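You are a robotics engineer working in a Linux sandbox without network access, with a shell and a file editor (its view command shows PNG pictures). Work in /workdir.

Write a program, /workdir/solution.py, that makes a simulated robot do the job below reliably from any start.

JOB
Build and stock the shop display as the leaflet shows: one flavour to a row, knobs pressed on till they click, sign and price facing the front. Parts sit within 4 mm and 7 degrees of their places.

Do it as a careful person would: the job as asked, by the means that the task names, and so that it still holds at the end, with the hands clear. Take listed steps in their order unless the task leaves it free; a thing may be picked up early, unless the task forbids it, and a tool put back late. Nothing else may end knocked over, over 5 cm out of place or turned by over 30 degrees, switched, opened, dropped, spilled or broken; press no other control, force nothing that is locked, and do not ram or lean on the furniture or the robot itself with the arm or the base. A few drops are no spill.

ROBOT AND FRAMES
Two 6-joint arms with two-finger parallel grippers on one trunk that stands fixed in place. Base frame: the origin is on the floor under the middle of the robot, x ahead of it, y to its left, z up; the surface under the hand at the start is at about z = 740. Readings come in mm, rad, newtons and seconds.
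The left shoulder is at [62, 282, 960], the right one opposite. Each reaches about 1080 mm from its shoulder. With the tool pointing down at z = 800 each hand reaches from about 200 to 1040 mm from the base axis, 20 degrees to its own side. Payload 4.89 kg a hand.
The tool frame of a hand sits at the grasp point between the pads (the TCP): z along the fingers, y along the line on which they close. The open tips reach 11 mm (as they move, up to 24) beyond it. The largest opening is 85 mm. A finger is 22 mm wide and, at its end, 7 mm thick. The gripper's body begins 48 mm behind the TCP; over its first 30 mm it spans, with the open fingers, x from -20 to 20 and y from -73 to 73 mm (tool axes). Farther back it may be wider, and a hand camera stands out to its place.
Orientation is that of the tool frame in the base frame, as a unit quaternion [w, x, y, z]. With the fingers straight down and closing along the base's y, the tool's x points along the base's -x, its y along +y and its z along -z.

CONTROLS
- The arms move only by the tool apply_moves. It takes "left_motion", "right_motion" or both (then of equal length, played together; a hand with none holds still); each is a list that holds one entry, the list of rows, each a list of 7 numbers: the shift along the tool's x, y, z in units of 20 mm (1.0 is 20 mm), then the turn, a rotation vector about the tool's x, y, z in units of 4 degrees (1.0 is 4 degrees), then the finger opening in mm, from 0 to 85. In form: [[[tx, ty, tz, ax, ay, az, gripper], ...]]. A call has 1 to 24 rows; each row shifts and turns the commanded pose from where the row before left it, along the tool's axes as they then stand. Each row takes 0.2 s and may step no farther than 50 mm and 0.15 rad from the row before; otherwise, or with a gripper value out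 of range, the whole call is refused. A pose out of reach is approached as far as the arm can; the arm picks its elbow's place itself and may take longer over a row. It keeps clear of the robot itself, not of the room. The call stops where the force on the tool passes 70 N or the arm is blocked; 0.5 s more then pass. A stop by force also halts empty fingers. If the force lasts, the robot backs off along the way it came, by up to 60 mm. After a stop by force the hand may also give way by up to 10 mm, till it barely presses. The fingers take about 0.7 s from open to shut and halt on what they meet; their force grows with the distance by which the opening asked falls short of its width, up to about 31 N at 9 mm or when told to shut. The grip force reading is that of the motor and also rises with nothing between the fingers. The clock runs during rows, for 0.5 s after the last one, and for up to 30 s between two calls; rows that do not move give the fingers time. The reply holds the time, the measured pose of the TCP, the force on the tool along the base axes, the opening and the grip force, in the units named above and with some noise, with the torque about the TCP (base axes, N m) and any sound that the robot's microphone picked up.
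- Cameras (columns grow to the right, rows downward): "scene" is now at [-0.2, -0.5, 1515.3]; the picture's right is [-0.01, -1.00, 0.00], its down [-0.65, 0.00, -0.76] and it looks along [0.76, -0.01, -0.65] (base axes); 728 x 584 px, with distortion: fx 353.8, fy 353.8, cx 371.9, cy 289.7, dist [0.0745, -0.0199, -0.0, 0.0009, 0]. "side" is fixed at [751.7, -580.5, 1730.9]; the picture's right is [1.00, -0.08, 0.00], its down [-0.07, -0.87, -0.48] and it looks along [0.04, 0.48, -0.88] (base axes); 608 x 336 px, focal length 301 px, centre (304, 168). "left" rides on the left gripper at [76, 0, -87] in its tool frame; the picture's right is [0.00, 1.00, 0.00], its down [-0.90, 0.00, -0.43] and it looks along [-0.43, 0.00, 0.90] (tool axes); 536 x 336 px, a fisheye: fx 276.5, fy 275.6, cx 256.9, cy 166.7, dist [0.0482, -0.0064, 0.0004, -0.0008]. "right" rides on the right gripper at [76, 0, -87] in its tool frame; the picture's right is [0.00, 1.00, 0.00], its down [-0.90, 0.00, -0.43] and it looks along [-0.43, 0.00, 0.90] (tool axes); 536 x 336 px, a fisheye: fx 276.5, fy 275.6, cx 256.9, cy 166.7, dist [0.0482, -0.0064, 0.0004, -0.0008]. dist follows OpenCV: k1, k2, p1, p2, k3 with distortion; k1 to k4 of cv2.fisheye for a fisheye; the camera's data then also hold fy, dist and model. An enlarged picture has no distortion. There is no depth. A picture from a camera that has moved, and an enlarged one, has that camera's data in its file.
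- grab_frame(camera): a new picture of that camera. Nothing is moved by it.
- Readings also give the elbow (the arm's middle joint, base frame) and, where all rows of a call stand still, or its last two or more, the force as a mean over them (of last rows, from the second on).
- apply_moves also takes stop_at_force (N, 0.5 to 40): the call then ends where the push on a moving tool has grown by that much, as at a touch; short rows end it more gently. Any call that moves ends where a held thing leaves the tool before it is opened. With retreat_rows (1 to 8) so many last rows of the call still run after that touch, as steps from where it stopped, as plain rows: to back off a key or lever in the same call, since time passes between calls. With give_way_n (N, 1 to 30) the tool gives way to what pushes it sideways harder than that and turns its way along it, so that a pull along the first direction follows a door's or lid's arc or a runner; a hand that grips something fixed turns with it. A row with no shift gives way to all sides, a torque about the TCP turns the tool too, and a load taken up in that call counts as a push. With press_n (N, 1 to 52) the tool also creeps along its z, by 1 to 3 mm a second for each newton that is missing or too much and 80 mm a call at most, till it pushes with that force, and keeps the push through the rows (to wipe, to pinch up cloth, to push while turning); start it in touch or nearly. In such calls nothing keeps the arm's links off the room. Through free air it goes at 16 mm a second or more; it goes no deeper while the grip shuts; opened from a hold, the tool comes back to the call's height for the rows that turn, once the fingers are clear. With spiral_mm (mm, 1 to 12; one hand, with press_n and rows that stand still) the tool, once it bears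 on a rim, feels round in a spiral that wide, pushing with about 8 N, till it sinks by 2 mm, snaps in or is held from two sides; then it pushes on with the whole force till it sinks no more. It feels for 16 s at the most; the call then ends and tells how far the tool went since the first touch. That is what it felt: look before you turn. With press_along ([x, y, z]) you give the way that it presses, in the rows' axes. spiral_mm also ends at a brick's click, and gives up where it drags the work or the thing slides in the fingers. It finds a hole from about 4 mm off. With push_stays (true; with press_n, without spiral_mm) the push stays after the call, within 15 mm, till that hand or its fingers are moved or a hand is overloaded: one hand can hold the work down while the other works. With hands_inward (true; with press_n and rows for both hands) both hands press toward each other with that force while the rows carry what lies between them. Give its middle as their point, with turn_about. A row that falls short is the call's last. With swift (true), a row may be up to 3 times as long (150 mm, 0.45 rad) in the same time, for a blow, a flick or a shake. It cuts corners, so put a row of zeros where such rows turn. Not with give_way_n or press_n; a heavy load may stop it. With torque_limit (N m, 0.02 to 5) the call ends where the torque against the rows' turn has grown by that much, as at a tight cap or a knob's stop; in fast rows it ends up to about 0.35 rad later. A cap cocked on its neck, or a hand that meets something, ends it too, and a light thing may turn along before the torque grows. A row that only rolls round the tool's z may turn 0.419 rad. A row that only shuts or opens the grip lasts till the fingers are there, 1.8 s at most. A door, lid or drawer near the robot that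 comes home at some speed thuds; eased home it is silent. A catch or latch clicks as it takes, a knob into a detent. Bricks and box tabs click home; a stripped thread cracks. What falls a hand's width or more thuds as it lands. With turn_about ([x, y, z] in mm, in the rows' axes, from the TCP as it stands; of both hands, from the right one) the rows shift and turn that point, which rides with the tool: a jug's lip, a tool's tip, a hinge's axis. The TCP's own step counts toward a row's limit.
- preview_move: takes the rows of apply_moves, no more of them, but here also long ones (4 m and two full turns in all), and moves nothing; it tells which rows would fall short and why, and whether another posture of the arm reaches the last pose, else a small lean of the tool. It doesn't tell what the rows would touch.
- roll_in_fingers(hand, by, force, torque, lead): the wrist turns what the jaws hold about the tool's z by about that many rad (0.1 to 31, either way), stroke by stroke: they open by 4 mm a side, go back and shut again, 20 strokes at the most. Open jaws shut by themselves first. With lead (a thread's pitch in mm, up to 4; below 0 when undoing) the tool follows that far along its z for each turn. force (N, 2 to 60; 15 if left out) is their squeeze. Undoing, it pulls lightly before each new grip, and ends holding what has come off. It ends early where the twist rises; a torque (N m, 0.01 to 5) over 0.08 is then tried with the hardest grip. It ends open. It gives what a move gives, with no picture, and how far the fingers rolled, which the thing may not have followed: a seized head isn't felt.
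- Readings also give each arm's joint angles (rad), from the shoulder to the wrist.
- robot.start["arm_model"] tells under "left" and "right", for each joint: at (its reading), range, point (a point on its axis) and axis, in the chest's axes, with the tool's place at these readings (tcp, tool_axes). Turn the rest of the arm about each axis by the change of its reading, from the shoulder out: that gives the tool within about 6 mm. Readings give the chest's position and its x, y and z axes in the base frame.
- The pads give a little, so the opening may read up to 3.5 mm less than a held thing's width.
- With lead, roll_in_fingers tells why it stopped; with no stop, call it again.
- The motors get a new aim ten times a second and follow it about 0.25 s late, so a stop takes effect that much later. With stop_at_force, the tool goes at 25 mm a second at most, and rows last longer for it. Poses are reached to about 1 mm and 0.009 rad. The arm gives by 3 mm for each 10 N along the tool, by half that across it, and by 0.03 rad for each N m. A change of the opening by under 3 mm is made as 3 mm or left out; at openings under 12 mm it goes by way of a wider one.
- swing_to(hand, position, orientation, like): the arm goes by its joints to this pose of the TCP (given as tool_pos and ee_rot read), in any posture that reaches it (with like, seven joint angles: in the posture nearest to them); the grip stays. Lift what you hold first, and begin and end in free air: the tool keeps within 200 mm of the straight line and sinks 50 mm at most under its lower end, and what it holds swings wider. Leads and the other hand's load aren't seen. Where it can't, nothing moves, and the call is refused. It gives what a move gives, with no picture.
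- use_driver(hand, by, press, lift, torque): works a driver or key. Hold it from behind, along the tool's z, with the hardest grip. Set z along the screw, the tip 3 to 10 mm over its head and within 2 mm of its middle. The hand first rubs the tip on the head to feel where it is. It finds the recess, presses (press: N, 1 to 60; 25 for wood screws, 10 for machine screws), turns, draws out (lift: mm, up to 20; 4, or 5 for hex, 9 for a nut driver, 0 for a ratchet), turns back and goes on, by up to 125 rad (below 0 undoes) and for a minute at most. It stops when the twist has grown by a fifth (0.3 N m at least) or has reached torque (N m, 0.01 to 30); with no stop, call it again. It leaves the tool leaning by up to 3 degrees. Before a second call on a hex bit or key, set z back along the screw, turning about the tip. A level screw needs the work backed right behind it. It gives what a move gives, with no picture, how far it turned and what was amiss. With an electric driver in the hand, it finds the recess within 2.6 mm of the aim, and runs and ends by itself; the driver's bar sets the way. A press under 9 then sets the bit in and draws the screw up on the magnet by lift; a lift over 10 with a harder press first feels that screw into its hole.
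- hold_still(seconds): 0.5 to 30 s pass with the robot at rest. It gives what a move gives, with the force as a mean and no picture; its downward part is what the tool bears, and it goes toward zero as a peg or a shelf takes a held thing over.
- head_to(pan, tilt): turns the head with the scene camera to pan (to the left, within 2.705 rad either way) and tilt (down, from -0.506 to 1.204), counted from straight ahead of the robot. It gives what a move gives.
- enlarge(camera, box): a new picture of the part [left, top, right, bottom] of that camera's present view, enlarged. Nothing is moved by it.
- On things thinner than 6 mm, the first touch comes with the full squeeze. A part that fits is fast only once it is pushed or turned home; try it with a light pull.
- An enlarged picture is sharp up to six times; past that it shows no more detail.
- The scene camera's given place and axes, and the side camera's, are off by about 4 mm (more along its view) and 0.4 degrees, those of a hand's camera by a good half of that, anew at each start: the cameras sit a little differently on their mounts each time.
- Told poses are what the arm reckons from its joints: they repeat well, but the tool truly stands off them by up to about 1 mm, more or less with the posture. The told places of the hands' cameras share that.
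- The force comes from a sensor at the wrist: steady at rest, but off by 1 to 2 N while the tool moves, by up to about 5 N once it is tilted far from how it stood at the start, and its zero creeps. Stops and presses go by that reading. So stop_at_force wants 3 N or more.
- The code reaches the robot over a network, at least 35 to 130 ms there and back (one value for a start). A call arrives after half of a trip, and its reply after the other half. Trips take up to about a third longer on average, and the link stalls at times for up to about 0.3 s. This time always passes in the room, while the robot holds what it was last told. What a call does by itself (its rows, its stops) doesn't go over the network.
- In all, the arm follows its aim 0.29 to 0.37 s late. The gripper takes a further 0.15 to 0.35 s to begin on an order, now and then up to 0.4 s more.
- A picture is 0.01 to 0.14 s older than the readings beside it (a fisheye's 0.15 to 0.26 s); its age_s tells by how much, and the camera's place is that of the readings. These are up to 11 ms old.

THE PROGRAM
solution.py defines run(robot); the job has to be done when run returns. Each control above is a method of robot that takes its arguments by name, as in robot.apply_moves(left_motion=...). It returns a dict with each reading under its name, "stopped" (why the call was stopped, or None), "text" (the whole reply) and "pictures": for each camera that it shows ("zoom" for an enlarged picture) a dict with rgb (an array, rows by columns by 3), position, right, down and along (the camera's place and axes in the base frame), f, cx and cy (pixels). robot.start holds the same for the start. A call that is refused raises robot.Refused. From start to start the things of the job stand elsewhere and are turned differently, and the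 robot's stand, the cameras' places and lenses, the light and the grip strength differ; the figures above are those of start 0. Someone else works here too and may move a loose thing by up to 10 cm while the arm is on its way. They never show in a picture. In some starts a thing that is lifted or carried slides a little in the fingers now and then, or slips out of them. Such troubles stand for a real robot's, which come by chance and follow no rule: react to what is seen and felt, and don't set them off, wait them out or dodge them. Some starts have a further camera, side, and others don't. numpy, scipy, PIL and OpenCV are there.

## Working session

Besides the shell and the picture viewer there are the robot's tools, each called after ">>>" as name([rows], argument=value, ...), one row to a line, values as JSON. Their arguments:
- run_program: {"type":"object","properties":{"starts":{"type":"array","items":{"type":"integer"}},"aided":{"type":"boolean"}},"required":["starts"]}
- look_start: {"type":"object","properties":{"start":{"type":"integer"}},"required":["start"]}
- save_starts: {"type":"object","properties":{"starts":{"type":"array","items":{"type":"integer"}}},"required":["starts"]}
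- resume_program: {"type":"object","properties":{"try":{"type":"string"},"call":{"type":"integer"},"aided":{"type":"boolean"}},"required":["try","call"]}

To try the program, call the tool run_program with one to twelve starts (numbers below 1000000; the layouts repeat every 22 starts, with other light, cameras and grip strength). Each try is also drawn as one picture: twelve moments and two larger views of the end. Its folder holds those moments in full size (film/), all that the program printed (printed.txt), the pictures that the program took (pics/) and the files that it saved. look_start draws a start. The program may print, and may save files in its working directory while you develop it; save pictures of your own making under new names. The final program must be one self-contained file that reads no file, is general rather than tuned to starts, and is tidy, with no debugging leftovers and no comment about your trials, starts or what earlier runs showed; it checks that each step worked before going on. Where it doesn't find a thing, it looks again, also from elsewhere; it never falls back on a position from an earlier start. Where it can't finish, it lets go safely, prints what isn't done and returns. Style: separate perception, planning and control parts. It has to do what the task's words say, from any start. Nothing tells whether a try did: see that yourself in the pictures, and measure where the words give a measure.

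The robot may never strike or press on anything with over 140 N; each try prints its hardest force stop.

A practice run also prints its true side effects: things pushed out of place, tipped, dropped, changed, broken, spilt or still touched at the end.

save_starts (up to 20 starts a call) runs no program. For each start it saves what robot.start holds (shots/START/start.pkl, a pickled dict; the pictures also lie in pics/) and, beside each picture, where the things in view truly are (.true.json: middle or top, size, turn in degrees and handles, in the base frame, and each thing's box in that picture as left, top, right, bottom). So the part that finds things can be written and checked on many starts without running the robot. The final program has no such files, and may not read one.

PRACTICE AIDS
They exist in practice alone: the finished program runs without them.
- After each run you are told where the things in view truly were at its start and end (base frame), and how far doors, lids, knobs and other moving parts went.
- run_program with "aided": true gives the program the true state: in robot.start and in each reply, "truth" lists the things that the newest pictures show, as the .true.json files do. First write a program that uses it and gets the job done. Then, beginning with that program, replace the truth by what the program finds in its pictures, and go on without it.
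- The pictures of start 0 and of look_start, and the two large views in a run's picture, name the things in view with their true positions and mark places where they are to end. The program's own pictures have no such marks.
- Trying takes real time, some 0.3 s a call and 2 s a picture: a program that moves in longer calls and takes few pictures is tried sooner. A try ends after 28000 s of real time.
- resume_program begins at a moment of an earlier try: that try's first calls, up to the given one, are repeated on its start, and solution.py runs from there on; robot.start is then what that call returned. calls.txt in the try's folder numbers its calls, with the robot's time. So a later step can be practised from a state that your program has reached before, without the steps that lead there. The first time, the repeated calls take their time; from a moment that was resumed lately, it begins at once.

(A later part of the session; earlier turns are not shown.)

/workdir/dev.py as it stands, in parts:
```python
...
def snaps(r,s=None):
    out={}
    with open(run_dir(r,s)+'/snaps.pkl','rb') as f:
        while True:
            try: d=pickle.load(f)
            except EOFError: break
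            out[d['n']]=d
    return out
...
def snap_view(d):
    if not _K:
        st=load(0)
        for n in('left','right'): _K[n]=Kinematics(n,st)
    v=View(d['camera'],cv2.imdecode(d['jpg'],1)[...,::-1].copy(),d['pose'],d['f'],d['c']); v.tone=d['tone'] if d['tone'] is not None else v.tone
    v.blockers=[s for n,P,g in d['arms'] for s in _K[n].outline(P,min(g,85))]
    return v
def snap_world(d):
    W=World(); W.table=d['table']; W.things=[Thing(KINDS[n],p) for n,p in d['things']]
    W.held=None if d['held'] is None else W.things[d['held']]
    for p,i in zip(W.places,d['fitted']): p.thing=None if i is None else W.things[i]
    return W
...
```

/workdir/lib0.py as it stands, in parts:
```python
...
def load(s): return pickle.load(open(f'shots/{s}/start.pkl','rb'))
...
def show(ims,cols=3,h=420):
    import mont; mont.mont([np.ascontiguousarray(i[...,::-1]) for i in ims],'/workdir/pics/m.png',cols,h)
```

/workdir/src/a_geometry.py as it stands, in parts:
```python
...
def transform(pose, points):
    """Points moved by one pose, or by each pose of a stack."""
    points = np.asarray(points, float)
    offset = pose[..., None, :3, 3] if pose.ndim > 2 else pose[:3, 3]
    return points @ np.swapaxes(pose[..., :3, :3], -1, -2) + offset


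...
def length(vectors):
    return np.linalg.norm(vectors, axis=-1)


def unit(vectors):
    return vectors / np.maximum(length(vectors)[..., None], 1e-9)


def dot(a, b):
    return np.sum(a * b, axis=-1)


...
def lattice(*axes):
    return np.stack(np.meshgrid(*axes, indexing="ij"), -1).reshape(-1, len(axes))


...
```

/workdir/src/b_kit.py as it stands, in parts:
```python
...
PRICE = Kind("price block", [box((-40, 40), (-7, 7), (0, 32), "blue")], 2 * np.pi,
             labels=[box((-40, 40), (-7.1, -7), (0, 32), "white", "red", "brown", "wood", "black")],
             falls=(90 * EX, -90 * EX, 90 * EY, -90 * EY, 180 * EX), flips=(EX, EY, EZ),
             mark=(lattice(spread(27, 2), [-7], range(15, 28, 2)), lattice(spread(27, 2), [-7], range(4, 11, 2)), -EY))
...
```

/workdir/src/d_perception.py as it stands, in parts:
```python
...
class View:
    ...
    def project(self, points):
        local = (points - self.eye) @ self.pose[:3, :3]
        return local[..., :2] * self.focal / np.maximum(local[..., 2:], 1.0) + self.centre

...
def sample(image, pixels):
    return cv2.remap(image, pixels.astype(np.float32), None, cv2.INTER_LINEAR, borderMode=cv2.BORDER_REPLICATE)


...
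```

```bash
cd /workdir && cat src/e_planning.py
```

```text
# ======================================================================================
# Planning: grips
# ======================================================================================

APPROACH_GAP, RELEASE_GAP = 12.0, 6.0
LIFT = 65.0

# Ways to pinch each kind: x and height of the point between the pads, lowest height that the
# pads may reach down to, width, direction of closing (0 is along the part's y), and cost.
PINCHES = {
    SHORT_POST: [(0, 15, 3.5, 24, 0, 0), (0, 19, 7, 24, 0, 0.6), (0, 20, 11, 24, 0, 2)],
    TALL_POST: [(0, 42, 24, 24, 0, 0), (0, 50, 36, 24, 0, 0.5)],
    KNOB: [(0, 12, 3.5, 22, 0, 0), (0, 15, 9.5, 22, 0, 3)],
    SHELF: [(0, 8, 1.5, 58, 0, 0), (-22, 8, 1.5, 58, 0, 1.5), (22, 8, 1.5, 58, 0, 1.5)],
    SIGN: [(x, 100, 80, 12, yaw, abs(x) / 20) for x in (0, -25, 25) for yaw in (0, np.pi)],
    PRICE: [(x, 25, low, 14, yaw, cost) for yaw in (0, np.pi)
            for x, low, cost in ((0, 11, 0), (-28, 12, 0.3), (28, 12, 0.3), (-28, 19, 0.8), (28, 19, 0.8))]
    + [(0, 24, 12, 80, yaw, 6) for yaw in (-np.pi / 2, np.pi / 2)],
    **{kind: [(0, 46, 31, 52, 0, 0), (0, 47, 36, 52, 0, 0.5)] for kind in TUBS}}

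# The same for fallen parts: x and height of the point, the axis along which the pads close, and width.
FALLEN_PINCHES = {
    SHORT_POST: [(0, 13, EY, 24), (0, 19, EY, 24), (0, 24.5, EZ, 49)],
    TALL_POST: [(0, 36, EY, 24)],
    KNOB: [(0, 8, EY, 22), (0, 12, EY, 22), (0, 10, EZ, 20)],
    SHELF: [],
    SIGN: [(-PEG_X, 40, EX, 10), (PEG_X, 40, EX, 10), (0, 91, EZ, 46)],
    PRICE: [(0, 13, EX, 80), (0, 19, EX, 80), (0, 16, EZ, 32), (-30, 16, EY, 14), (0, 16, EY, 14), (30, 16, EY, 14)],
    **{kind: [(0, 46, EY, 52), (0, 20, EY, 47), (0, 26, EZ, 52)] for kind in TUBS}}


@dataclass(eq=False)
class Grip:
    """The tool's pose in the frame of the part that it holds."""
    tool: np.ndarray
    width: float
    cost: float = 0.0


def pinch(point, depth, width, yaw, tilt):
    return tool_poses([*point, yaw, 0, tilt]) @ shift(z=depth - tip_reach(width))


def pinch_depth(room, tilt):
    """How far the tips may reach past a point that has so much room below it."""
    return min((room - PAD_HALF_WIDTH * abs(np.sin(tilt))) / np.cos(tilt), 22)


@lru_cache(maxsize=None)
def hand_spheres(opening):
    return np.vstack([solid.spheres() for solid in finger_solids(opening)]
                     + [solid.spheres(1.1) for solid in HAND_SOLIDS + [CAMERA_GUARD]])


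def spares_the_part(kind, grip):
    """Whether only the pads touch a part in a grip."""
    spheres = hand_spheres(round(grip.width + 1))
    margins = np.where(spheres[:, 2] < -45, 5.0, -0.5)
    return clearance(kind.solids, transform(grip.tool[None], spheres[:, :3]), spheres[:, 3] + margins)[0] > 0


def upright_grips(kind):
    return [Grip(pinch((x, 0, height), depth, width, yaw, tilt), width, cost + (tilt / (28 * DEG)) ** 2)
            for x, height, lowest, width, yaw, cost in PINCHES[kind] for tilt in np.arange(-48, 49, 8) * DEG
            if (depth := pinch_depth(height - lowest, tilt)) > 2]


def contact_area(kind, grip):
    """How many square mm of a pad, the lesser of the two, lie on a part in a grip."""
    faces = [lattice(spread(PAD_HALF_WIDTH - 0.5, 1), [side * grip.width / 2], tip_reach(grip.width) - np.arange(0.5, 37))
             for side in (-1, 1)]
    return min(np.any([solid.distance(transform(grip.tool, face)) < 0.3 for solid in kind.solids], 0).sum()
               for face in faces)


def fallen_grips(kind):
    """Grips from all round each line of closing; the less of the pads they use, the more they cost."""
    grips = []
    for x, height, axis, width in FALLEN_PINCHES[kind]:
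        frame = shift(x, 0, height) @ turn(swing(EY, axis))
        tilts = np.arange(0, 360, 15) if kind.period or axis is not EZ else [0]
        yaws = (0, np.pi) if kind.period or axis is EZ else [0]
        for tilt, yaw, depth in itertools.product(tilts, yaws, (10, 3.5) if kind in TUBS else (8, 4.5, 1.5, -2.5)):
            grip = Grip(frame @ pinch((0, 0, 0), depth, width, yaw, tilt * DEG), width)
            if (area := contact_area(kind, grip)) > 35:
                grips.append(replace(grip, cost=120 / area))
    return grips


@lru_cache(maxsize=None)
def grips_of(kind, upright=True):
    return [grip for grip in (upright_grips if upright else fallen_grips)(kind) if spares_the_part(kind, grip)]


def lift_height(kind):
    """How far a part is lifted straight up before it is carried off."""
    return {SIGN: 36.0, SHELF: 48.0}.get(kind, LIFT)


def hand_gaps(arm, tools, opening, obstacles, limit=30.0):
    """For each tool pose, the least gap between hand or wrist and the obstacles; 0 on the table."""
    spheres = hand_spheres(round(opening))
    link_centres, link_radii = arm.link_spheres(tools)
    centres = np.concatenate([transform(tools, spheres[:, :3]), link_centres], 1)
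    radii = np.r_[spheres[:, 3], link_radii]
    over_table = centres[..., 2] - radii - TABLE - np.r_[6.0 * (spheres[:, 2] < -45), 20 + 0 * link_radii]
    return np.where(over_table.min(1) > 0.5, clearance(obstacles, centres, radii, limit), 0.0)


def part_gaps(kind, poses, obstacles, limit=30.0):
    return clearance(obstacles, transform(poses, kind.spheres[:, :3]), kind.spheres[:, 3], limit)


def stance_costs(arm, tools, opening, lift, obstacles):
    """Cost of each tool pose, from the room and the reach that it has when rising straight up."""
    costs, steep = np.full(len(tools), np.inf), tools[:, 2, 2] < -0.55
    tools = tools[steep]
    slack = np.minimum(arm.slack(tools), arm.slack(raised(tools, lift)))
    gaps = np.where(slack > 0, 14.0, 0.0)
    for height in lift * np.array([0, 0.15, 0.35, 0.65, 1]):
        alive = np.flatnonzero(gaps > 0.8)
        if len(alive):
            gaps[alive] = np.minimum(gaps[alive], hand_gaps(arm, raised(tools[alive], height), opening, obstacles, 14.0))
    joints = arm.solve(tools)
    costs[steep] = (np.where(gaps > 0.8, 8 / np.maximum(gaps + 0.5, 1), np.inf) + np.maximum(1 - slack / 30, 0) ** 2
                    + 0.15 * joints["roll"] ** 2 + 0.5 * joints["splay"] ** 2)
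    return costs


def best_stances(arm, grips, poses, spare_opening, lift, obstacles):
    """For each grip, the least cost over the part's possible poses and the pose that has it."""
    tools = poses[None] @ np.array([grip.tool for grip in grips])[:, None]
    widths = np.array([grip.width for grip in grips])
    costs = np.zeros(tools.shape[:2])
    for width in np.unique(widths):
        opening = min(width + spare_opening, FULL_OPENING)
        found = stance_costs(arm, tools[widths == width].reshape(-1, 4, 4), opening, lift, obstacles)
        costs[widths == width] = found.reshape(-1, len(poses))
    return costs.min(1), poses[costs.argmin(1)]


# ======================================================================================
# Planning: paths
# ======================================================================================

def along_path(waypoints, step, turn_step):
    """Rows of tool coordinates through the waypoints, the first left out."""
    rows = []
    for start, end in zip(waypoints, waypoints[1:]):
        count = max(length((end - start)[:3]) / step, np.abs(end - start)[3:].sum() / turn_step)
        if count > 1e-3:
            rows += list(np.linspace(start, end, int(np.ceil(count)) + 1)[1:])
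    return np.array(rows or waypoints[-1:])


def exit_waypoints(arm, start, height, refuge, spare):
    """Straight up as far as the arm reaches, then up to the height and toward a refuge till reach is to spare."""
    column = np.tile(start, (12, 1))
    column[:, 2] = np.linspace(start[2], height, 12)
    reached = np.cumprod(arm.slack(tool_poses(column)) > 0).sum()
    row = np.linspace(column[-1], np.r_[refuge, column[-1, 2:]], int(length(refuge - start[:2]) / 8) + 2)
    slack = arm.slack(tool_poses(row))
    return [column[max(reached - 1, 0)], row[np.argmax(slack >= min(spare, slack.max()))]]


def plan_path(arm, start, goal, opening, obstacles, refuge, load):
    """Waypoints from one tool pose to another, or None.  A load is a kind and its pose in the tool."""
    def gaps(waypoints):
        tools = tool_poses(np.vstack([waypoints[0], along_path(waypoints, 12, 0.07)]))
        if arm.slack(tools[1:]).min() < -2:
            return -1.0
        found = hand_gaps(arm, tools, opening, obstacles).min()
        if load:
            poses = tools @ load[1]
            over_table = transform(poses, load[0].corners)[..., 2].min() - TABLE
            found = min(found, part_gaps(load[0], poses, obstacles).min(), over_table)
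        return found

    start, goal = arm.coordinates(start), arm.coordinates(goal)
    at_ends = np.array([gaps([start, start]), gaps([goal, goal])])
    if length((goal - start)[:3]) < 40 and gaps([start, goal]) > min(*at_ends, 12) - 1:
        return [start, goal]
    best, best_merit = None, -np.inf
    for rise, spare in itertools.product((0, 25, 50, 80, 115, 155, 200), (4, 70, 170)):
        height = max(start[2], goal[2]) + rise
        out, back = ([end] + exit_waypoints(arm, end, height, refuge, spare) for end in (start, goal))
        crossing = gaps([out[-1], back[-1]])
        merit = min(crossing, 24) - 0.01 * rise - 0.005 * spare
        if crossing < 4 or merit <= best_merit:
            continue
        on_exits = np.array([gaps(out), gaps(back)])
        squeeze = np.maximum(np.minimum(at_ends - 1, 5) - on_exits, 0).sum()
        if np.all(on_exits > np.minimum(at_ends - 1, 1.5)) and merit - 5 * squeeze > best_merit:
            best, best_merit = out + back[::-1], merit - 5 * squeeze
            if crossing >= 24 and not squeeze:
                break
    return best


def viewpoint(arm, target, distance, yaw):
    """A tool pose from which the hand's camera sees a point, leaning no more than the reach demands."""
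    outward = unit(np.r_[target[:2] - arm.shoulder[:2], 0])
    upright = tool_poses([0, 0, 0, np.arctan2(outward[1], outward[0]) + yaw, 0, 0])
    for lean in np.arange(0, 42, 3) * DEG:
        tool = turn(np.cross(outward, EZ) * lean) @ upright
        camera = tool @ CAMERA_IN_TOOL
        tool[:3, 3] = target - distance * camera[:3, :3] @ unit(np.array([0, -0.15, 1])) - camera[:3, 3]
        if arm.slack(tool[None])[0] > 15:
            return tool
    return None


def parking_pose(arm):
    return tool_poses([480, -600 * arm.inward, TABLE + 310, 0, 0, 0])


# ======================================================================================
# Planning: moving the parts and the base
# ======================================================================================

@dataclass(eq=False)
class Transfer:
    """One arm takes a thing, which is in the pose start, with a grip and brings it to the pose end."""
    arm: Kinematics
    thing: Thing
    grip: Grip
    start: np.ndarray
    end: np.ndarray
    cost: float
    spare_opening: float = APPROACH_GAP


def tipped_toward(thing, point, lean):
    """The pose of the sign when it is tipped on its feet toward a point."""
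    side = np.sign(transform(inverse(thing.pose), point)[1])
    return thing.pose @ turn(EX * -side * lean, np.array([0, side * 14.0, 0]))


class Planner:
    """Chooses arms, grips, free spots on the table and the base's place."""

    def __init__(self, world, arms):
        self.world, self.arms = world, arms
        self.reserved = []  # solids that nothing is to be put into
        self.moved_aside = []
        self.tried = []  # each arm and grip tried since a part was last taken

    def obstacles(self, *but):
        """The solids of all other things; those that tip at a touch are given a wide berth."""
        tippy = self.world.loose(SIGN, LEAFLET)
        return [solid.grown(5.0 * (thing in tippy)) for thing in self.world.others(*but) for solid in thing.solids()]

    def route(self, arm, start, goal, opening, thing=None, hold=None):
        """Waypoints, if need be by way of an upright pose high up, or None; a carried thing stays over the table."""
        refuge, load, table = arm.shoulder[:2], None, self.world.table
        if thing:
            refuge, load = np.clip(refuge, table.min(0) + 130, table.max(0) - 130), (thing.kind, hold)
        conditions = opening, self.obstacles(thing), refuge, load
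        if path := plan_path(arm, start, goal, *conditions):
            return path
        hub = tool_poses([max(refuge[0], 700), -200 * arm.inward, TABLE + 300, 0, 0, 0])
        legs = [plan_path(arm, *ends, *conditions) for ends in ((start, hub), (hub, goal))]
        return legs[0] + legs[1][1:] if all(legs) else None

    def pickups(self, thing, *but):
        """For each arm and grip that can take a thing, a transfer that goes no farther."""
        kind, grips, lift = thing.kind, grips_of(thing.kind, thing.upright), lift_height(thing.kind)
        obstacles = self.obstacles(thing, *but)
        neighbours = solids_of(self.world.others(thing, *but, *self.world.display()))
        best = {}
        for arm in self.arms if grips else ():
            ways = [(equivalents(kind, thing.pose), APPROACH_GAP, 0.0)]
            if kind is SIGN and thing.upright:
                ways += [(tipped_toward(thing, arm.shoulder, lean * DEG)[None], 26 + 3.4 * lean, 1 + lean / 5)
                         for lean in (5, 9, 13, 17)]
            for poses, spare, extra in ways:
                column = np.array([raised(poses[0], height) for height in np.linspace(10, lift, 6)])
                if part_gaps(kind, column, neighbours).min() < -2:
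                    continue
                for grip, cost, pose in zip(grips, *best_stances(arm, grips, poses, spare, lift, obstacles)):
                    cost += grip.cost + extra + 2 * max(self.tried.count((arm, grip)) - 1, 0)
                    transfer = Transfer(arm, thing, grip, pose, pose, cost, spare)
                    best[arm, grip] = min(transfer, best.get((arm, grip), transfer), key=lambda option: option.cost)
        return [transfer for transfer in best.values() if np.isfinite(transfer.cost)]

    def transfers(self, pickups, ends):
        """The ways to carry on from the pickups to any of the poses, the cheapest first."""
        found = []
        for arm in self.arms:
            if own := [pickup for pickup in pickups if pickup.arm is arm]:
                thing = own[0].thing
                stances = best_stances(arm, [pickup.grip for pickup in own], ends, RELEASE_GAP,
                                       lift_height(thing.kind), self.obstacles(thing))
                found += [replace(pickup, end=end, cost=pickup.cost + cost)
                          for pickup, cost, end in zip(own, *stances) if np.isfinite(cost)]
        return sorted(found, key=lambda transfer: transfer.cost)

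    def first_with_path(self, transfers):
        for transfer in transfers[:8]:
            kind, grip = transfer.thing.kind, transfer.grip
            start, end = (raised(pose @ grip.tool, lift_height(kind)) for pose in (transfer.start, transfer.end))
            if self.route(transfer.arm, start, end, grip.width, transfer.thing, inverse(grip.tool)):
                return transfer
        return None

    def direct(self, thing, place):
        return self.first_with_path(self.transfers(self.pickups(thing), equivalents(thing.kind, self.world.goal(place))))

    def free_spots(self, thing, arms, rest, count=4):
        """Poses on the table with room around them that are handy for the arms, the best first.

        A part that is to lie on its side points at the robot, ready to be stood up.
        """
        kind, table = thing.kind, self.world.table
        if abs(rest[2, 2]) < 0.5:
            yaws = [np.pi - np.arctan2(rest[1, 2], rest[0, 2])]
        else:
            yaws = yaw_of(self.world.base.pose) + np.array([0, np.pi / 2] if kind.period else [0])
        spots = lattice(*[np.arange(low, high, 14.0) for low, high in zip(table.min(0), table.max(0))], yaws)
        farthest = np.max([length(spots[:, :2] - arm.shoulder[:2]) for arm in arms], 0)
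        poses, farthest = resting(spots[farthest < 960], rest), farthest[farthest < 960]
        footprint = kind.corners[transform(rest, kind.corners)[:, 2] < 4]
        margins = inside_by(table, transform(poses, footprint)).min(1)
        obstacles, limit = self.obstacles(thing) + self.reserved, 50.0 if thing.upright and kind is not SIGN else 110.0
        heights = (0, -70) if kind is SIGN else (0, 70)  # nothing is to end up under the sign's plate
        gaps = np.min([part_gaps(kind, raised(poses, height), obstacles, limit) for height in heights], 0)
        costs = (60 / np.maximum(gaps, 1) + 40 / np.maximum(margins, 1) + (np.maximum(farthest - 780, 0) / 110) ** 2
                 + length(poses[:, :2, 3] - thing.pose[:2, 3]) / 700)
        costs[(gaps < 12) | (margins < 15)] = np.inf
        chosen = []
        while len(chosen) < count and np.isfinite(costs.min()):
            chosen.append(poses[costs.argmin()])
            costs[length(poses[:, :2, 3] - chosen[-1][:2, 3]) < 50] = np.inf
        return chosen

    def to_free_spots(self, pickups, rest, later_arm=None):
        """Transfers to free spots, from which the given arm can take the thing later."""
        for arm in sorted({pickup.arm for pickup in pickups}, key=lambda arm: length(arm.shoulder - pickups[0].start[:3, 3])):
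            own = [pickup for pickup in pickups if pickup.arm is arm]
            thing = own[0].thing
            for spot in self.free_spots(thing, [arm, later_arm or arm], rest):
                ends = equivalents(thing.kind, spot)
                if thing.kind is PRICE or not thing.upright:
                    ends = np.vstack([ends, turn(EZ * np.pi, transform(spot, thing.kind.middle)) @ ends])
                if transfer := self.first_with_path(self.transfers(own, ends)):
                    yield transfer

    def stand_aside(self, thing, later_arm=None):
        """A transfer that stands a thing on a free spot, or None."""
        return first_of(self.to_free_spots(self.pickups(thing), np.eye(4), later_arm))

    def set_aside(self, thing):
        """The same, or else a first step: a fallen part is laid where it can be stood up from."""
        if (transfer := self.stand_aside(thing)) or thing.upright:
            return transfer
        pickups, pose = self.pickups(thing), thing.pose
        for rest in thing.kind.rests[1:]:
            for transfer in self.to_free_spots(pickups, rest):
                thing.pose = transfer.end
                helps = self.stand_aside(thing) if rest[2, 2] > -0.5 else self.moved_aside.count(thing) < 2
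                thing.pose = pose
                if helps:
                    return transfer
        return None

    def drop_off(self, arm):
        """A transfer that takes what an arm holds to a free spot, or None."""
        thing, grip = arm.load, Grip(inverse(arm.hold), arm.load_width)
        rest = min(thing.kind.rests, key=lambda rest: length(rest[2, :3] - thing.pose[2, :3]))
        for spot in self.free_spots(thing, [arm], rest, 8):
            costs, ends = best_stances(arm, [grip], equivalents(thing.kind, spot), RELEASE_GAP,
                                       lift_height(thing.kind), self.obstacles(thing))
            if np.isfinite(costs[0]):
                return Transfer(arm, thing, grip, thing.pose, ends[0], costs[0])
        return None

    def placing_arm(self, place):
        """The arm that gets a part into a place most easily."""
        kind, obstacles = place.kind, solids_of(self.world.display())
        grips, poses = grips_of(kind), equivalents(kind, self.world.goal(place))
        return min(self.arms, key=lambda arm: np.min(
            best_stances(arm, grips, poses, RELEASE_GAP, lift_height(kind), obstacles)[0] + [grip.cost for grip in grips]))

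    def hindrances(self, thing):
        """The loose parts that hinder the hands from taking a thing, each with the room that a hand needs."""
        gaps = {other: part_gaps(thing.kind, thing.pose[None], other.solids(), 200.0)[0] - other.kind.size[2]
                for other in self.world.loose(*PINCHES) if other is not thing}
        near = sorted((other for other in gaps if gaps[other] < 70), key=gaps.get)[:5]
        without, without_all = {other: self.pickups(thing, other) for other in near}, self.pickups(thing, *near)
        for other in sorted(near, key=lambda other: -len(without[other])):
            if without_all and self.moved_aside.count(other) < 2:
                pickup = min(without[other] or without_all, key=lambda option: option.cost)
                tool, opening = pickup.start @ pickup.grip.tool, pickup.grip.width + APPROACH_GAP
                yield other, [solid.grown(8.0) for height in (0, LIFT)
                              for solid in pickup.arm.outline(raised(tool, height), min(opening, FULL_OPENING))]

    def clear_away(self, thing, room):
        """A transfer that takes a thing to a free spot outside the solids of a room, or None."""
        self.reserved = room
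        transfer = self.set_aside(thing)
        self.reserved = []
        return transfer

    def make_room(self, things):
        """A transfer that takes away a part which hinders the hands from getting at any of the things."""
        return first_of(self.clear_away(other, room) for thing in things for other, room in self.hindrances(thing))

    def tidy_up(self):
        """The next move toward having all loose parts stand on the table, or None."""
        things = sorted(self.world.astray(), key=lambda thing: -thing.middle()[2])
        return first_of(map(self.set_aside, things)) or self.make_room(things)

    def next_transfer(self, place):
        """The next move toward filling a place, and whether it ends there."""
        goal, direct = self.world.goal(place), []
        things = sorted((thing for thing in self.world.loose(place.kind) if thing.upright),
                        key=lambda thing: length(thing.middle() - goal[:3, 3]))
        for thing in things:
            if not any(transfer.cost < 7 for transfer in direct):
                direct += filter(None, [self.direct(thing, place)])
        best = min(direct, key=lambda transfer: transfer.cost, default=None)
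        if best and best.cost < 11:
            return best, True
        arm = self.placing_arm(place)
        for thing in things:
            if self.moved_aside.count(thing) < (1 if best else 2):
                transfer = self.stand_aside(thing, arm)
                if transfer and (best is None or transfer.cost < best.cost - 2):
                    return transfer, False
        return (best, True) if best else (self.make_room(things), False)

    def stretch(self, poses):
        """How hard it is to reach the back row with the base in each of the poses."""
        left, right = sorted(self.arms, key=lambda arm: arm.inward)
        back_row = transform(poses, [(0, BACK_ROW, 0), (POCKET_XS[-1], BACK_ROW, 0)])[..., :2]
        return ((np.maximum(length(back_row[:, 0] - right.shoulder[:2]) - 855, 0) / 18) ** 2
                + (np.maximum(length(back_row[:, 1] - left.shoulder[:2]) - 960, 0) / 30) ** 2)

    def base_goal(self):
        """Where the base should stand, and the solids that it sweeps on its way there.

        There it faces the robot and its back row is within easy reach; on the way it meets
        as few parts as may be.
        """
        world, start = self.world, self.world.base.pose
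        facing = -np.pi / 2
        yaws = {facing, facing + np.clip(wrap(yaw_of(start) - facing), -8 * DEG, 8 * DEG)}
        spots = lattice(start[0, 3] + np.arange(-200, 41, 10), start[1, 3] + np.arange(-120, 121, 15), sorted(yaws))
        goals = resting(spots, np.eye(4))
        costs = (self.stretch(goals) + length(goals[:, :2, 3] - start[:2, 3]) / 150
                 + np.abs(wrap(yaw_of(goals) - yaw_of(start))))
        costs[inside_by(world.table, transform(goals, BASE.solids[0].corners())).min(1) < 12] = np.inf
        best = (np.inf, None)
        for index in np.argsort(costs)[:120]:
            if costs[index] >= best[0]:
                break
            penalties = [{LEAFLET: 100, SIGN: 6, SHELF: 3}.get(thing.kind, 1) for thing in self.in_the_way(goals[index])]
            best = min(best, (costs[index] + sum(penalties), goals[index]), key=lambda option: option[0])
        return best[1]

    def base_track(self, goal):
        """Poses of the base as it slides to a goal and turns there."""
        start = self.world.base.pose
        begin, end = (np.r_[pose[:2, 3], yaw_of(pose)] for pose in (start, goal))
        end[2] = begin[2] + wrap(end[2] - begin[2])
        corner = np.r_[end[:2], begin[2]]
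        slide = np.linspace(begin, corner, int(length(corner - begin) / 12) + 2)
        swivel = np.linspace(corner, end, int(abs(end[2] - begin[2]) / 0.05) + 2)
        return resting(np.vstack([slide, swivel[1:]]), np.eye(4))

    def in_the_way(self, goal):
        """The things that the base would meet, or come closer to than is good, on its way to a goal."""
        track, board = self.base_track(goal), BASE.solids[0]
        backs = np.linalg.inv(track @ board.pose)
        found = []
        for thing in self.world.others(*self.world.display()):
            spheres = thing.kind.spheres[thing.kind.spheres[:, 2] < 50]
            local = transform(backs, transform(thing.pose, spheres[:, :3]))
            gaps = (length(np.maximum(np.abs(local[..., :2]) - board.half[:2], 0)) - spheres[:, 3]).min(1)
            if gaps.min() < min(12, gaps[0] - 2):
                found.append(thing)
        return found

    def base_grip(self, goal):
        """An arm and a grip on the bridge between two pockets with which to slide the base."""
        track, options = self.base_track(goal), []
        obstacles = self.obstacles(self.world.base)
        for arm, x, yaw, tilt in itertools.product(self.arms, (-34, 34), (-np.pi / 2, np.pi / 2), np.arange(-16, 17, 8) * DEG):
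            tool = pinch((x, BASE_ROW, BASE_HEIGHT - 2), pinch_depth(POCKET_DEPTH - 3.5, tilt), 25, yaw, tilt)
            tools = track @ tool
            rolls = arm.solve(tools)["roll"]
            if np.abs(np.diff(rolls)).max() < 1:
                cost = stance_costs(arm, tools, 45, LIFT, obstacles).max() + (tilt / (10 * DEG)) ** 2
                options.append(Transfer(arm, self.world.base, Grip(tool, 25), track[0], goal, cost, 18.0))
        best = min(options, key=lambda transfer: transfer.cost)
        return best if np.isfinite(best.cost) else None
```

```bash
cd /workdir && cat dev.py ed.py sv.py ev.py; ls exp; ls runs | tail -30; df -h /workdir | tail -1
```

```text
import glob,os,time,sys
for f in sorted(glob.glob('/workdir/src/[a-e]*.py')): exec(compile(open(f).read(),f,'exec'))
def note(*a): pass
def flat_pose(x,y,z,yaw): return shift(x,y,z)@turn(EZ*yaw)
def snapshot(v): pass
def delta(*a): return 0
from lib0 import load,truth,views,show
NAMES={'display base':BASE,'short post':SHORT_POST,'display shelf':SHELF,'tall post':TALL_POST,'header sign':SIGN,'price block':PRICE,'spiral cracker tub':BROWN_TUB,'macaroni tub':RED_TUB,'cheese stick tub':YELLOW_TUB}
def mkview(v,start):
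    p=v['pic']; R=Rotation.from_matrix(np.c_[p['right'],p['down'],p['along']]).as_matrix()
    w=View(v['cam'],p['rgb'],make_pose(p['position'],R),p['f'],(p['cx'],p['cy']))
    w.blockers=[s for n,(P,g) in v['tools'].items() for s in Kinematics(n,start).outline(P,g)]
    return w
def true_things(s):
    return [Thing(NAMES[t['name']],flat_pose(*t['centre'][:2],TABLE,t['yaw']*DEG)) for t in truth(s) if t['name'] in NAMES]
def draw(view,things,img=None):
    img=view.rgb.copy() if img is None else img
    for t in things:
        for s in t.solids():
            h=cv2.convexHull((view.project(s.corners())*8).astype(np.int32)); cv2.polylines(img,[h],True,(255,0,255),1,cv2.LINE_AA,3)
        a=view.project(transform(t.pose,[[0,0,t.kind.size[2]],[0,-25,t.kind.size[2]]]))
        if t.kind.period>4: cv2.line(img,*[tuple(int(q) for q in b) for b in a],(0,255,0),2)
    return img
def disc(c,r): return np.asarray(c)[:2]+r*ring(8)[:,:2]
def draw_edges(view,things,allthings=None,reach=1.5,k=2):
    img=cv2.resize(view.rgb,None,fx=k,fy=k,interpolation=cv2.INTER_CUBIC)
    for t in things:
        R=measure_edges(view,t,opaque_solids(allthings or things,t),reach)
        for r in R:
            p=((view.project(r[:3])+.5)*k-.5)*8; ok=abs(r[6])<3*np.hypot(.4*r[7],.12)
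            cv2.circle(img,(int(p[0]),int(p[1])),9,(255,255,255) if r[8]<.2 else (0,255,0) if ok else (255,0,255),-1,cv2.LINE_AA,3)
    return img
def calibrated(s):
    st=load(s); L=views(s); V=[mkview(v,st) for v in L]
    w=stitch(V[:3]); w.blockers=V[0].blockers; tab=find_table(w)
    B=[v for v,l in zip(V,L) if l['tag']=='base']; O=[v for v,l in zip(V,L) if l['tag']=='over']
    T=true_things(s); b=[t for t in T if t.kind is BASE][0]
    flat=(20,20,.01,1e-4,1e-4,.2)
    m=Matcher(w,BASE,w.outline(w.blockers,10)).search(disc(b.pose[:2,3],40))
    b0=Thing(BASE,m.pose); fit_edges([w],[Unknown([b0],b0.pose,flat)],[b0],6)
    w.pose=b.pose@inverse(b0.pose)@w.pose; told={v.camera:v.pose for v in B}; hand=(2.5,2.5,3,.005,.005,.005)
    fit_edges(B+[w],[Unknown([b],b.pose,flat)],[b],10,dict(left=hand,right=hand,scene=(20,20,20,.02,.02,.02)))
    new={v.camera:v.pose for v in B}
    for v in O: v.pose=v.pose@inverse(told[v.camera])@new[v.camera]
    return T,w,B,O,tab
def regress(kind,rows):
    R=np.vstack(rows); R=R[(R[:,8]>.5)&(np.abs(R[:,6])<2)]; parts=list(kind.solids)+list(kind.hollows)
    for i,p in enumerate(parts):
        r=R[R[:,9]==i]
        if len(r)<20: continue
        q=r[:,:3]-p.pose[:3,3]; n=r[:,3:6]; hollow=i>=len(kind.solids)
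        top=q[:,2]>p.half[2]-max(p.fillets)-.3; bot=q[:,2]<-p.half[2]+max(p.fillets)+.3
        if p.round: A=np.c_[n[:,:2],dot(n[:,:2],unit(q[:,:2])),n[:,2]*top,n[:,2]*bot]; lab='dx dy dr top bot'
        else: A=np.c_[n[:,:2],n[:,:2]*np.sign(q[:,:2])*(np.abs(q[:,:2])>p.half[:2]-1),n[:,2]*top,n[:,2]*bot]; lab='dx dy hx hy top bot'
        w=np.ones(len(r))
        for _ in range(8):
            x=np.linalg.solve(A.T@(A*w[:,None])+.3*np.eye(A.shape[1]),A.T@(w*r[:,6])); e=r[:,6]-A@x; w=1/(1+(e/.25)**2)
        print(kind.name,i,p.pose[:2,3],len(r),' '.join('%s %.2f'%z for z in zip(lab.split(),x)),'mad %.2f'%np.median(np.abs(e)))
def local_rows(view,t,T,reach=2):
    R=measure_edges(view,t,opaque_solids(T,t),reach); R[:,:3]=transform(inverse(t.pose),R[:,:3]); R[:,3:6]=R[:,3:6]@t.pose[:3,:3]; return R
import pickle
KINDS={k.name:k for k in KIT}
def run_dir(r,s=None):
    return sorted(glob.glob('/workdir/runs/%03d_start%s'%(r,'*' if s is None else s)))[0]
def snaps(r,s=None):
    out={}
    with open(run_dir(r,s)+'/snaps.pkl','rb') as f:
        while True:
            try: d=pickle.load(f)
            except EOFError: break
            out[d['n']]=d
    return out
_K={}
def snap_view(d):
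    if not _K:
        st=load(0)
        for n in('left','right'): _K[n]=Kinematics(n,st)
    v=View(d['camera'],cv2.imdecode(d['jpg'],1)[...,::-1].copy(),d['pose'],d['f'],d['c']); v.tone=d['tone'] if d['tone'] is not None else v.tone
    v.blockers=[s for n,P,g in d['arms'] for s in _K[n].outline(P,min(g,85))]
    return v
def snap_world(d):
    W=World(); W.table=d['table']; W.things=[Thing(KINDS[n],p) for n,p in d['things']]
    W.held=None if d['held'] is None else W.things[d['held']]
    for p,i in zip(W.places,d['fitted']): p.thing=None if i is None else W.things[i]
    return W
def snaps_upto(r,s,last):
    out={}
    with open(run_dir(r,s)+'/snaps.pkl','rb') as f:
        while True:
            try: d=pickle.load(f)
            except EOFError: break
            if d['n']>last: break
            out[d['n']]=d
    return out
def crop(S,n,kind,m=None,k=3,half=None):
    v=snap_view(S[n]); W=snap_world(S[m or n]); t=min((t for t in W.things if t.kind is kind),key=lambda t:length(t.middle()-v.eye))
    e=draw_edges(v,[t],W.things,1.5,k); p=(v.project(t.middle())*k).astype(int); r=int(k*(half or .75*kind.size.max())*v.focal/length(t.middle()-v.eye))
    return np.clip(e[max(p[1]-r,0):p[1]+r,max(p[0]-r,0):p[0]+r]*1.5,0,255).astype(np.uint8)
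def sub(path, old, new):
    path='/workdir/src/'+path; s=open(path).read()
    assert s.count(old)==1, (path, old, s.count(old))
    open(path,'w').write(s.replace(old,new))
def between(path, start, end, new):
    path='/workdir/src/'+path; s=open(path).read()
    assert s.count(start)==1, (path, start, s.count(start))
    a=s.index(start); b=s.index(end,a) if end else len(s)
    open(path,'w').write(s[:a]+new+s[b:])
A,B,C,D,W,P,F,G='a_geometry.py b_kit.py c_robot.py d_perception.py d_world.py e_planning.py f_control.py g_job.py'.split()
# sv.py RUN START n[:m][e|r] ...   picture n with the things as known at picture m (default n); e: edges, r: raw
import os; os.path.exists("/workdir/pics/m.png") and os.remove("/workdir/pics/m.png")
from dev import *
r,s=int(sys.argv[1]),sys.argv[2]; S=snaps_upto(r,s,3000); ims=[]; H=int(os.environ.get('H',500)); C=int(os.environ.get('C',3))
for a in sys.argv[3:]:
    mode=a[-1] if a[-1] in 'er' else ''; a=a.rstrip('er').split(':'); v=snap_view(S[int(a[0])]); W=snap_world(S[int(a[-1])])
    vis=[t for t in W.things if (t.middle()-v.eye)@v.pose[:3,2]>30 and t.kind is not LEAFLET]
    im=v.rgb.copy() if mode=='r' else draw_edges(v,vis,W.things) if mode=='e' else draw(v,vis)
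    cv2.putText(im,a[0],(5,22),0,.8,(255,255,0),2); ims.append(im)
show(ims,C,H)
# ev.py RUN START [from] [count]: short story of a try
import sys,re,glob
d=glob.glob('/workdir/runs/%03d_start%s'%(int(sys.argv[1]),sys.argv[2]))[0]; out=[]
t0=float(sys.argv[3]) if len(sys.argv)>3 else 0
for l in open(d+'/log.txt'):
    if not l[:1].isdigit() or float(l.split()[0])<t0: continue
    l=l.strip(); m=None
    if m:=re.match(r'(\d+) plan tidy False (\w+) \w* ?(left|right) \S+ \[.* (\S+)\] \[.* (\S+)\] \[',l): out.append('%s tidy %s %s>%s'%(m[1],m[2],m[4],m[5]))
    elif m:=re.match(r'(\d+) plan (.*) False (.*?) (left|right) \d',l): out.append('%s aside %s'%(m[1],m[3]))
    elif m:=re.match(r'(\d+) plan (.*) True',l): out.append('%s >%s'%(m[1],m[2]))
    elif m:=re.match(r'(\d+) INJECTED (.*)',l): out.append('%s DROP %s'%(m[1],re.sub(r'\.\d|,','',m[2])))
    elif m:=re.match(r'(\d+) identified (.*)',l): out.append('id '+re.sub(r'(\d\d)\.\d','\\1',m[2]))
    elif 'TROUBLE' in l and 'slipped' not in l or 'CRASH' in l: out.append(re.sub(r'TROUBLE |the ','',l)[:70].replace(' ',' !',1))
    elif 'slipped' in l and not (out and 'DROP' in out[-1]): out.append(l.split()[0]+' SLIP')
print('; '.join(out[:int(sys.argv[4]) if len(sys.argv)>4 else 50]))
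agree.py
base.py
calib.py
colours.py
crops.py
dbg1.py
drops.py
fallen.py
fallsim.py
faulty.py
gather.py
hand.py
jobsim.py
knobcrop.py
leaf.py
mkworlds.py
plansim.py
pricelabel.py
probe.py
reid.py
scatter.py
side.py
stats.py
t1.py
tones.py
tones2.py
tones3.py
topview.py
wtest.py
023_start216
023_start217
023_start218
023_start219
023_start220
023_start221
024_start222
024_start223
024_start224
024_start225
024_start226
024_start227
024_start228
024_start229
024_start230
024_start231
024_start232
024_start235
025_start225
025_start231
025_start236
025_start237
025_start238
025_start239
025_start240
025_start241
025_start242
025_start243
025_start244
025_start245
/dev/vda        252G  7.6G   74G  10% /
```

```bash
cd /workdir && python3 ev.py 25 244 400 60; echo; python3 ev.py 25 239 400 90
```

```text
id short post up 1.00 [855 -357 764]; 443 >right short post; 478 >middle shelf; 524 >top shelf; 564 >left knob; 602 >right knob; 643 >right yellow tub; 681 >middle yellow tub; 722 >left yellow tub; 767 >right red tub; 801 >middle red tub; 838 >left red tub; 876 >right brown tub; 915 >middle brown tub; 961 >left brown tub; 1000 >price block; 1041 >header sign; 1105 tidy price -1.0>0.0; id price block up -0.00 [757 -469 747]; 1160 tidy price -0.0>1.0; id price block up 1.00 [785 -469 756]; 1213 >price block; 1265 tidy price -1.0>0.0; id price block up -0.00 [757 -469 747]; 1320 tidy price -0.0>1.0; id price block up 1.00 [785 -469 756]; 1371 >price block; 1428 tidy price -1.0>0.0; id price block up -0.00 [757 -469 747]; 1484 tidy price -0.0>1.0; id price block up 1.00 [784 -470 756]; 1537 >price block; 1597 tidy price -1.0>0.0; id price block up -0.00 [757 -469 747]; 1652 tidy price -0.0>1.0; id price block up 1.00 [785 -469 756]; 1704 >price block; 1760 tidy price -1.0>0.0;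 id price block up -0.00 [757 -469 747]; 1815 tidy price -0.0>1.0; id price block up 1.00 [785 -469 756]; 1867 >price block; 1888 SLIP

id short post up 1.00 [779 -289 764]; 405 >left short post; 437 aside header sign; 473 >right short post; 508 >middle shelf; 550 >top shelf; 595 >left knob; 648 >right knob; 692 >right yellow tub; 740 >middle yellow tub; 785 >left yellow tub; 828 >right red tub; 872 >middle red tub; 917 >left red tub; 956 >right brown tub; 992 >middle brown tub; 1026 >left brown tub; 1050 SLIP; id brown tub up 1.00 [879 -460 766]; 1072 >left brown tub; 1110 >price block; 1135 SLIP; id price block up -0.00 [818 193 747]; 1158 tidy price -0.0>1.0; id price block up 1.00 [811 198 756]; 1212 >price block; 1252 >header sign; 1318 tidy price -1.0>-1.0; id price block up 1.00 [838 -347 756]; 1365 >price block; 1424 tidy price -1.0>-1.0; 1458 SLIP; id price block up 1.00 [867 -345 756]; 1481 >price block; 1539 tidy price -1.0>-1.0; id price block up 1.00 [838 -348 756]; 1587 >price block; 1649 tidy price -1.0>-1.0; id price block up 1.00 [838 -346 756]; 1694 >price block; 1757 tidy price -1.0>-1.0; id price block up 1.00 [839 -347 756]; 1803 >price block; 1863 tidy price -1.0>-1.0; id price block up 1.00 [839 -347 756]; 1910 >price block; 1929 SLIP; id None [890 -344 754]; id None [657 -100 768]; id None [1169 47 754]; id None [922 -324 754]; id None [1161 -347 754]; id None [794 -78 850]; id None [724 -126 770]; id None [1067 -305 782]; 2134 !no hand gets near enough to look; id None [657 -100 768]; 2239 !no hand gets near enough to look; id None [657 -100 768]; 2342 !no hand gets near enough to look; id None [657 -100 768]; 2446 !no hand gets near enough to look; id None [657 -100 768]; id None [676 -99 814]; 2563 !no hand gets near enough to look; id None [657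 -100 768]
```

```bash
cd /workdir && cat exp/pricelabel.py; cat lib0.py | sed -n 1,60p
```

```text
from dev import *
ims=[]
for r,s in ((18,'0'),(18,'1'),(18,'3'),(18,'100'),(18,'101'),(21,'8')):
    S=snaps_upto(r,s,3000); best=None
    for n,d in S.items():
        for name,p in d['things']:
            if name=='price block':
                eye=d['pose'][:3,3]; c=transform(p,(0,-7,16)); f=dot(unit(eye-c),-p[:3,1]); q=f*f*d['f']/length(eye-c)
                loc=(c-eye)@d['pose'][:3,:3]; px=loc[:2]*d['f']/max(loc[2],1)+d['c']
                if f>0.3 and loc[2]>0 and np.all(px>70) and np.all(px<470) and d['held'] is None and n>40 and (best is None or q>best[0]): best=(q,n,p)
    if best:
        v=snap_view(S[best[1]]); g=lattice(np.linspace(34,-2,144),np.linspace(-42,42,336)); P=transform(best[2],np.c_[g[:,1],np.full(len(g),-7),g[:,0]])
        ims.append(sample(v.rgb,v.project(P).reshape(144,336,2)))
show(ims,3,150)
import pickle,json,numpy as np,cv2,glob
def load(s): return pickle.load(open(f'shots/{s}/start.pkl','rb'))
def truth(s):
    out={}
    for f in glob.glob(f'shots/{s}/pics/*.true.json'):
        for t in json.load(open(f))['things']:
            out[(t['name'],tuple(t['centre']))]=t
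    return sorted(out.values(),key=lambda t:t['name'])
def pic(f):
    c=json.load(open(f.replace('.png','.json'))); c={k:(np.array(v) if isinstance(v,list) else v) for k,v in c.items()}
    c['rgb']=cv2.imread(f)[...,::-1].copy(); return c
def proj(c,P):
    d=np.asarray(P,float)-c['position']; z=d@c['along']
    return np.stack([c['f']*(d@c['right'])/z+c['cx'],c['f']*(d@c['down'])/z+c['cy']],-1)
def plane(c,o,u,v,ur,vr,s=4):
    a=np.arange(ur[0],ur[1],1/s); b=np.arange(vr[0],vr[1],1/s)
    P=np.array(o,float)+a[None,:,None]*np.array(u)+b[:,None,None]*np.array(v)
    m=proj(c,P).astype(np.float32)
    im=cv2.remap(c['rgb'],m[...,0],m[...,1],cv2.INTER_CUBIC)[...,::-1].copy()
    for x in range(int(np.ceil(ur[0]/10))*10,int(ur[1]),10):
        X=int((x-ur[0])*s); cv2.line(im,(X,0),(X,6),(0,255,255),1); cv2.putText(im,str(x),(X-8,16),0,0.3,(0,255,255))
    for y in range(int(np.ceil(vr[0]/10))*10,int(vr[1]),10):
        Y=int((y-vr[0])*s); cv2.line(im,(0,Y),(6,Y),(0,255,255),1); cv2.putText(im,str(y),(8,Y+3),0,0.3,(0,255,255))
    return im
def views(s,run='009'):
    L=pickle.load(open(f'runs/{run}_start{s}/views.pkl','rb'))
    for v in L: v['pic']['rgb']=cv2.imdecode(v['pic']['rgb'],1)
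    return L
def show(ims,cols=3,h=420):
    import mont; mont.mont([np.ascontiguousarray(i[...,::-1]) for i in ims],'/workdir/pics/m.png',cols,h)
```

```bash
cd /workdir && cat > exp/pricedata.py <<'EOF'
# collects rectified price labels (with the model's pose at the next snapshot) from earlier tries
from dev import *
out=[]
for d in sorted(glob.glob('/workdir/runs/02[345]_start*')):
    r,s=int(d.split('/')[-1][:3]),d.split('start')[-1]
    if not os.path.exists(d+'/snaps.pkl'): continue
    S=snaps(r,s); ns=sorted(S)
    for i,n in enumerate(ns[:-1]):
        e=S[n]; nxt=S[ns[i+1]]
        for k,(name,p) in enumerate(e['things']):
            if name!='price block': continue
            eye=e['pose'][:3,3]; c=transform(p,(0,-7,16)); f=dot(unit(eye-c),-p[:3,1])
            loc=(c-eye)@e['pose'][:3,:3]; px=loc[:2]*e['f']/max(loc[2],1)+e['c']
            if f<0.2 or loc[2]<0 or e['held']==k: continue
            shape=cv2.imdecode(e['jpg'],cv2.IMREAD_REDUCED_GRAYSCALE_8).shape
            if not(np.all(px>40) and np.all(px<np.array(shape[::-1])*8-40)): continue
            out.append(dict(r=r,s=s,n=n,f=f,res=e['f']/length(eye-c),snap=e,fitted=k in e['fitted']))
pickle.dump(out,open('/tmp/pricedata.pkl','wb'))
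print(len(out))
EOF
time python3 exp/pricedata.py; ls -la /tmp/pricedata.pkl
```

```text
623
-rw-r--r-- 1 agent agent 60900996 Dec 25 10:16 /tmp/pricedata.pkl
real	0m3.703s
user	0m3.039s
sys	0m0.515s
```

```bash
cd /workdir && cat > exp/priceshow.py <<'EOF'
from dev import *
L=pickle.load(open('/tmp/pricedata.pkl','rb'))
ims=[];seen={}
for x in L:
    if x['snap']['camera']!='scene' or not x['fitted']: continue
    seen[x['r'],x['s']]=x
for key,x in seen.items():
    v=snap_view(x['snap']); W=snap_world(x['snap']); t=[t for t in W.things if t.kind is PRICE][0]
    g=lattice(np.linspace(36,-4,120),np.linspace(-44,44,264)); P=transform(t.pose,np.c_[g[:,1],np.full(len(g),-7),g[:,0]])
    im=sample(v.rgb,v.project(P).reshape(120,264,2)); cv2.putText(im,'%s f%.2f r%.1f'%(x['s'],x['f'],x['res']),(2,12),0,.45,(0,255,0),1); ims.append(im)
print(len(ims)); show(ims,6,120)
EOF
python3 exp/priceshow.py
```

```text
29
```

View /workdir/pics/m.png

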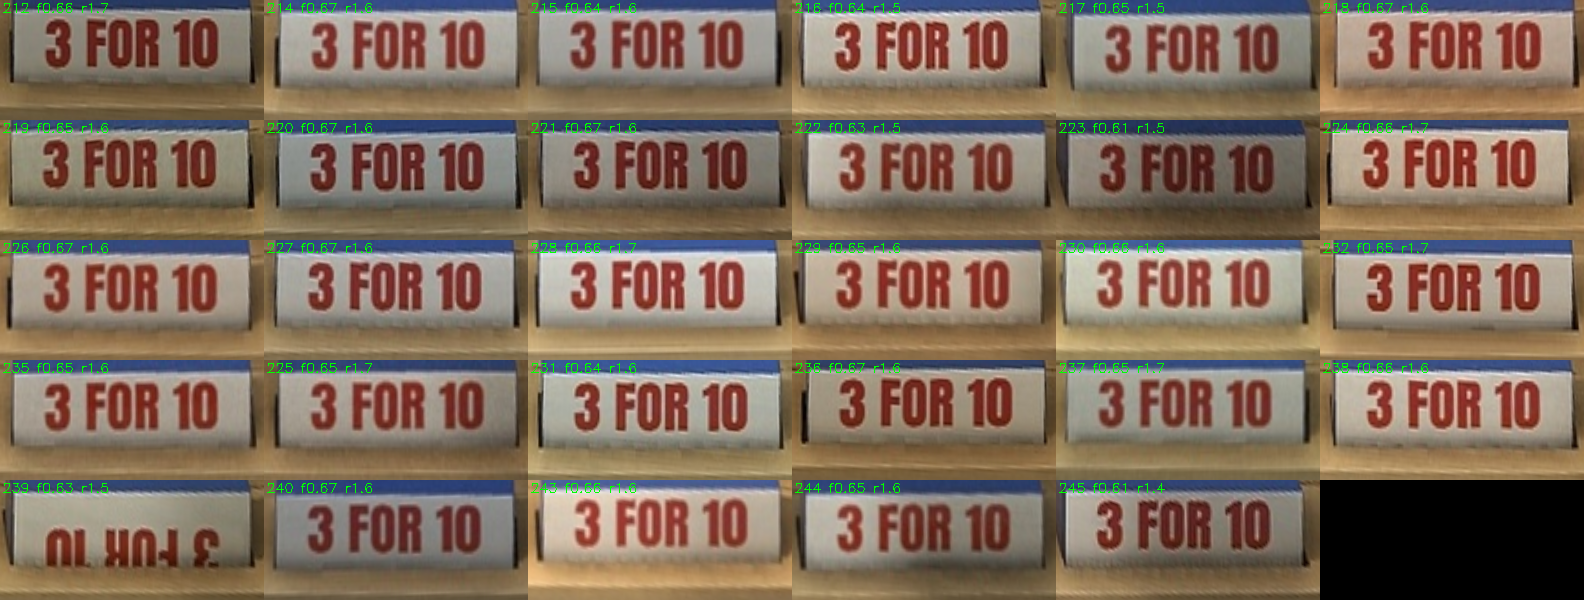

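```bash
cd /workdir && grep -h " insert " runs/02[2345]_start*/log.txt | python3 -c "
import sys,re,collections,numpy as np
D=collections.defaultdict(list)
for l in sys.stdin:
    m=re.match(r'\d+ insert (.*) (True|False) (\S+) \[',l)
    k=m[1].split()[-1]; D[k].append((m[2]=='True',float(m[3])))
for k,v in D.items():
    s=np.array([x[1] for x in v]); print(k,len(v),'no touch',[x[1] for x in v if not x[0]],np.percentile(s,[0,2,50,98,100]).round(1), sorted(s)[:5])
"; grep -h "  fit " runs/02[345]_start*/log.txt | wc -l; grep -c "not seen in the fingers" runs/02[345]_start*/log.txt | grep -v ":0"
```

```text
post 168 no touch [] [-1.1 -0.8 -0.2  7.1 11. ] [np.float64(-1.1), np.float64(-0.94), np.float64(-0.79), np.float64(-0.79), np.float64(-0.78)]
shelf 82 no touch [-5.23] [-5.2 -0.4  0.1  5.2 13.6] [np.float64(-5.23), np.float64(-0.45), np.float64(-0.41), np.float64(-0.27), np.float64(-0.27)]
knob 77 no touch [] [ 1.   1.1  1.9  9.8 10. ] [np.float64(0.97), np.float64(1.05), np.float64(1.07), np.float64(1.17), np.float64(1.18)]
tub 342 no touch [] [-1.6 -0.9 -0.1  1.   7.7] [np.float64(-1.58), np.float64(-1.57), np.float64(-1.34), np.float64(-1.3), np.float64(-1.14)]
block 48 no touch [] [-1.  -1.  -0.2  7.3  8.2] [np.float64(-1.01), np.float64(-1.01), np.float64(-1.0), np.float64(-0.92), np.float64(-0.85)]
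sign 37 no touch [] [-0.7 -0.7 -0.2  0.4  0.8] [np.float64(-0.66), np.float64(-0.66), np.float64(-0.57), np.float64(-0.56), np.float64(-0.5)]
2828
runs/025_start240/log.txt:1
runs/025_start242/log.txt:2
```

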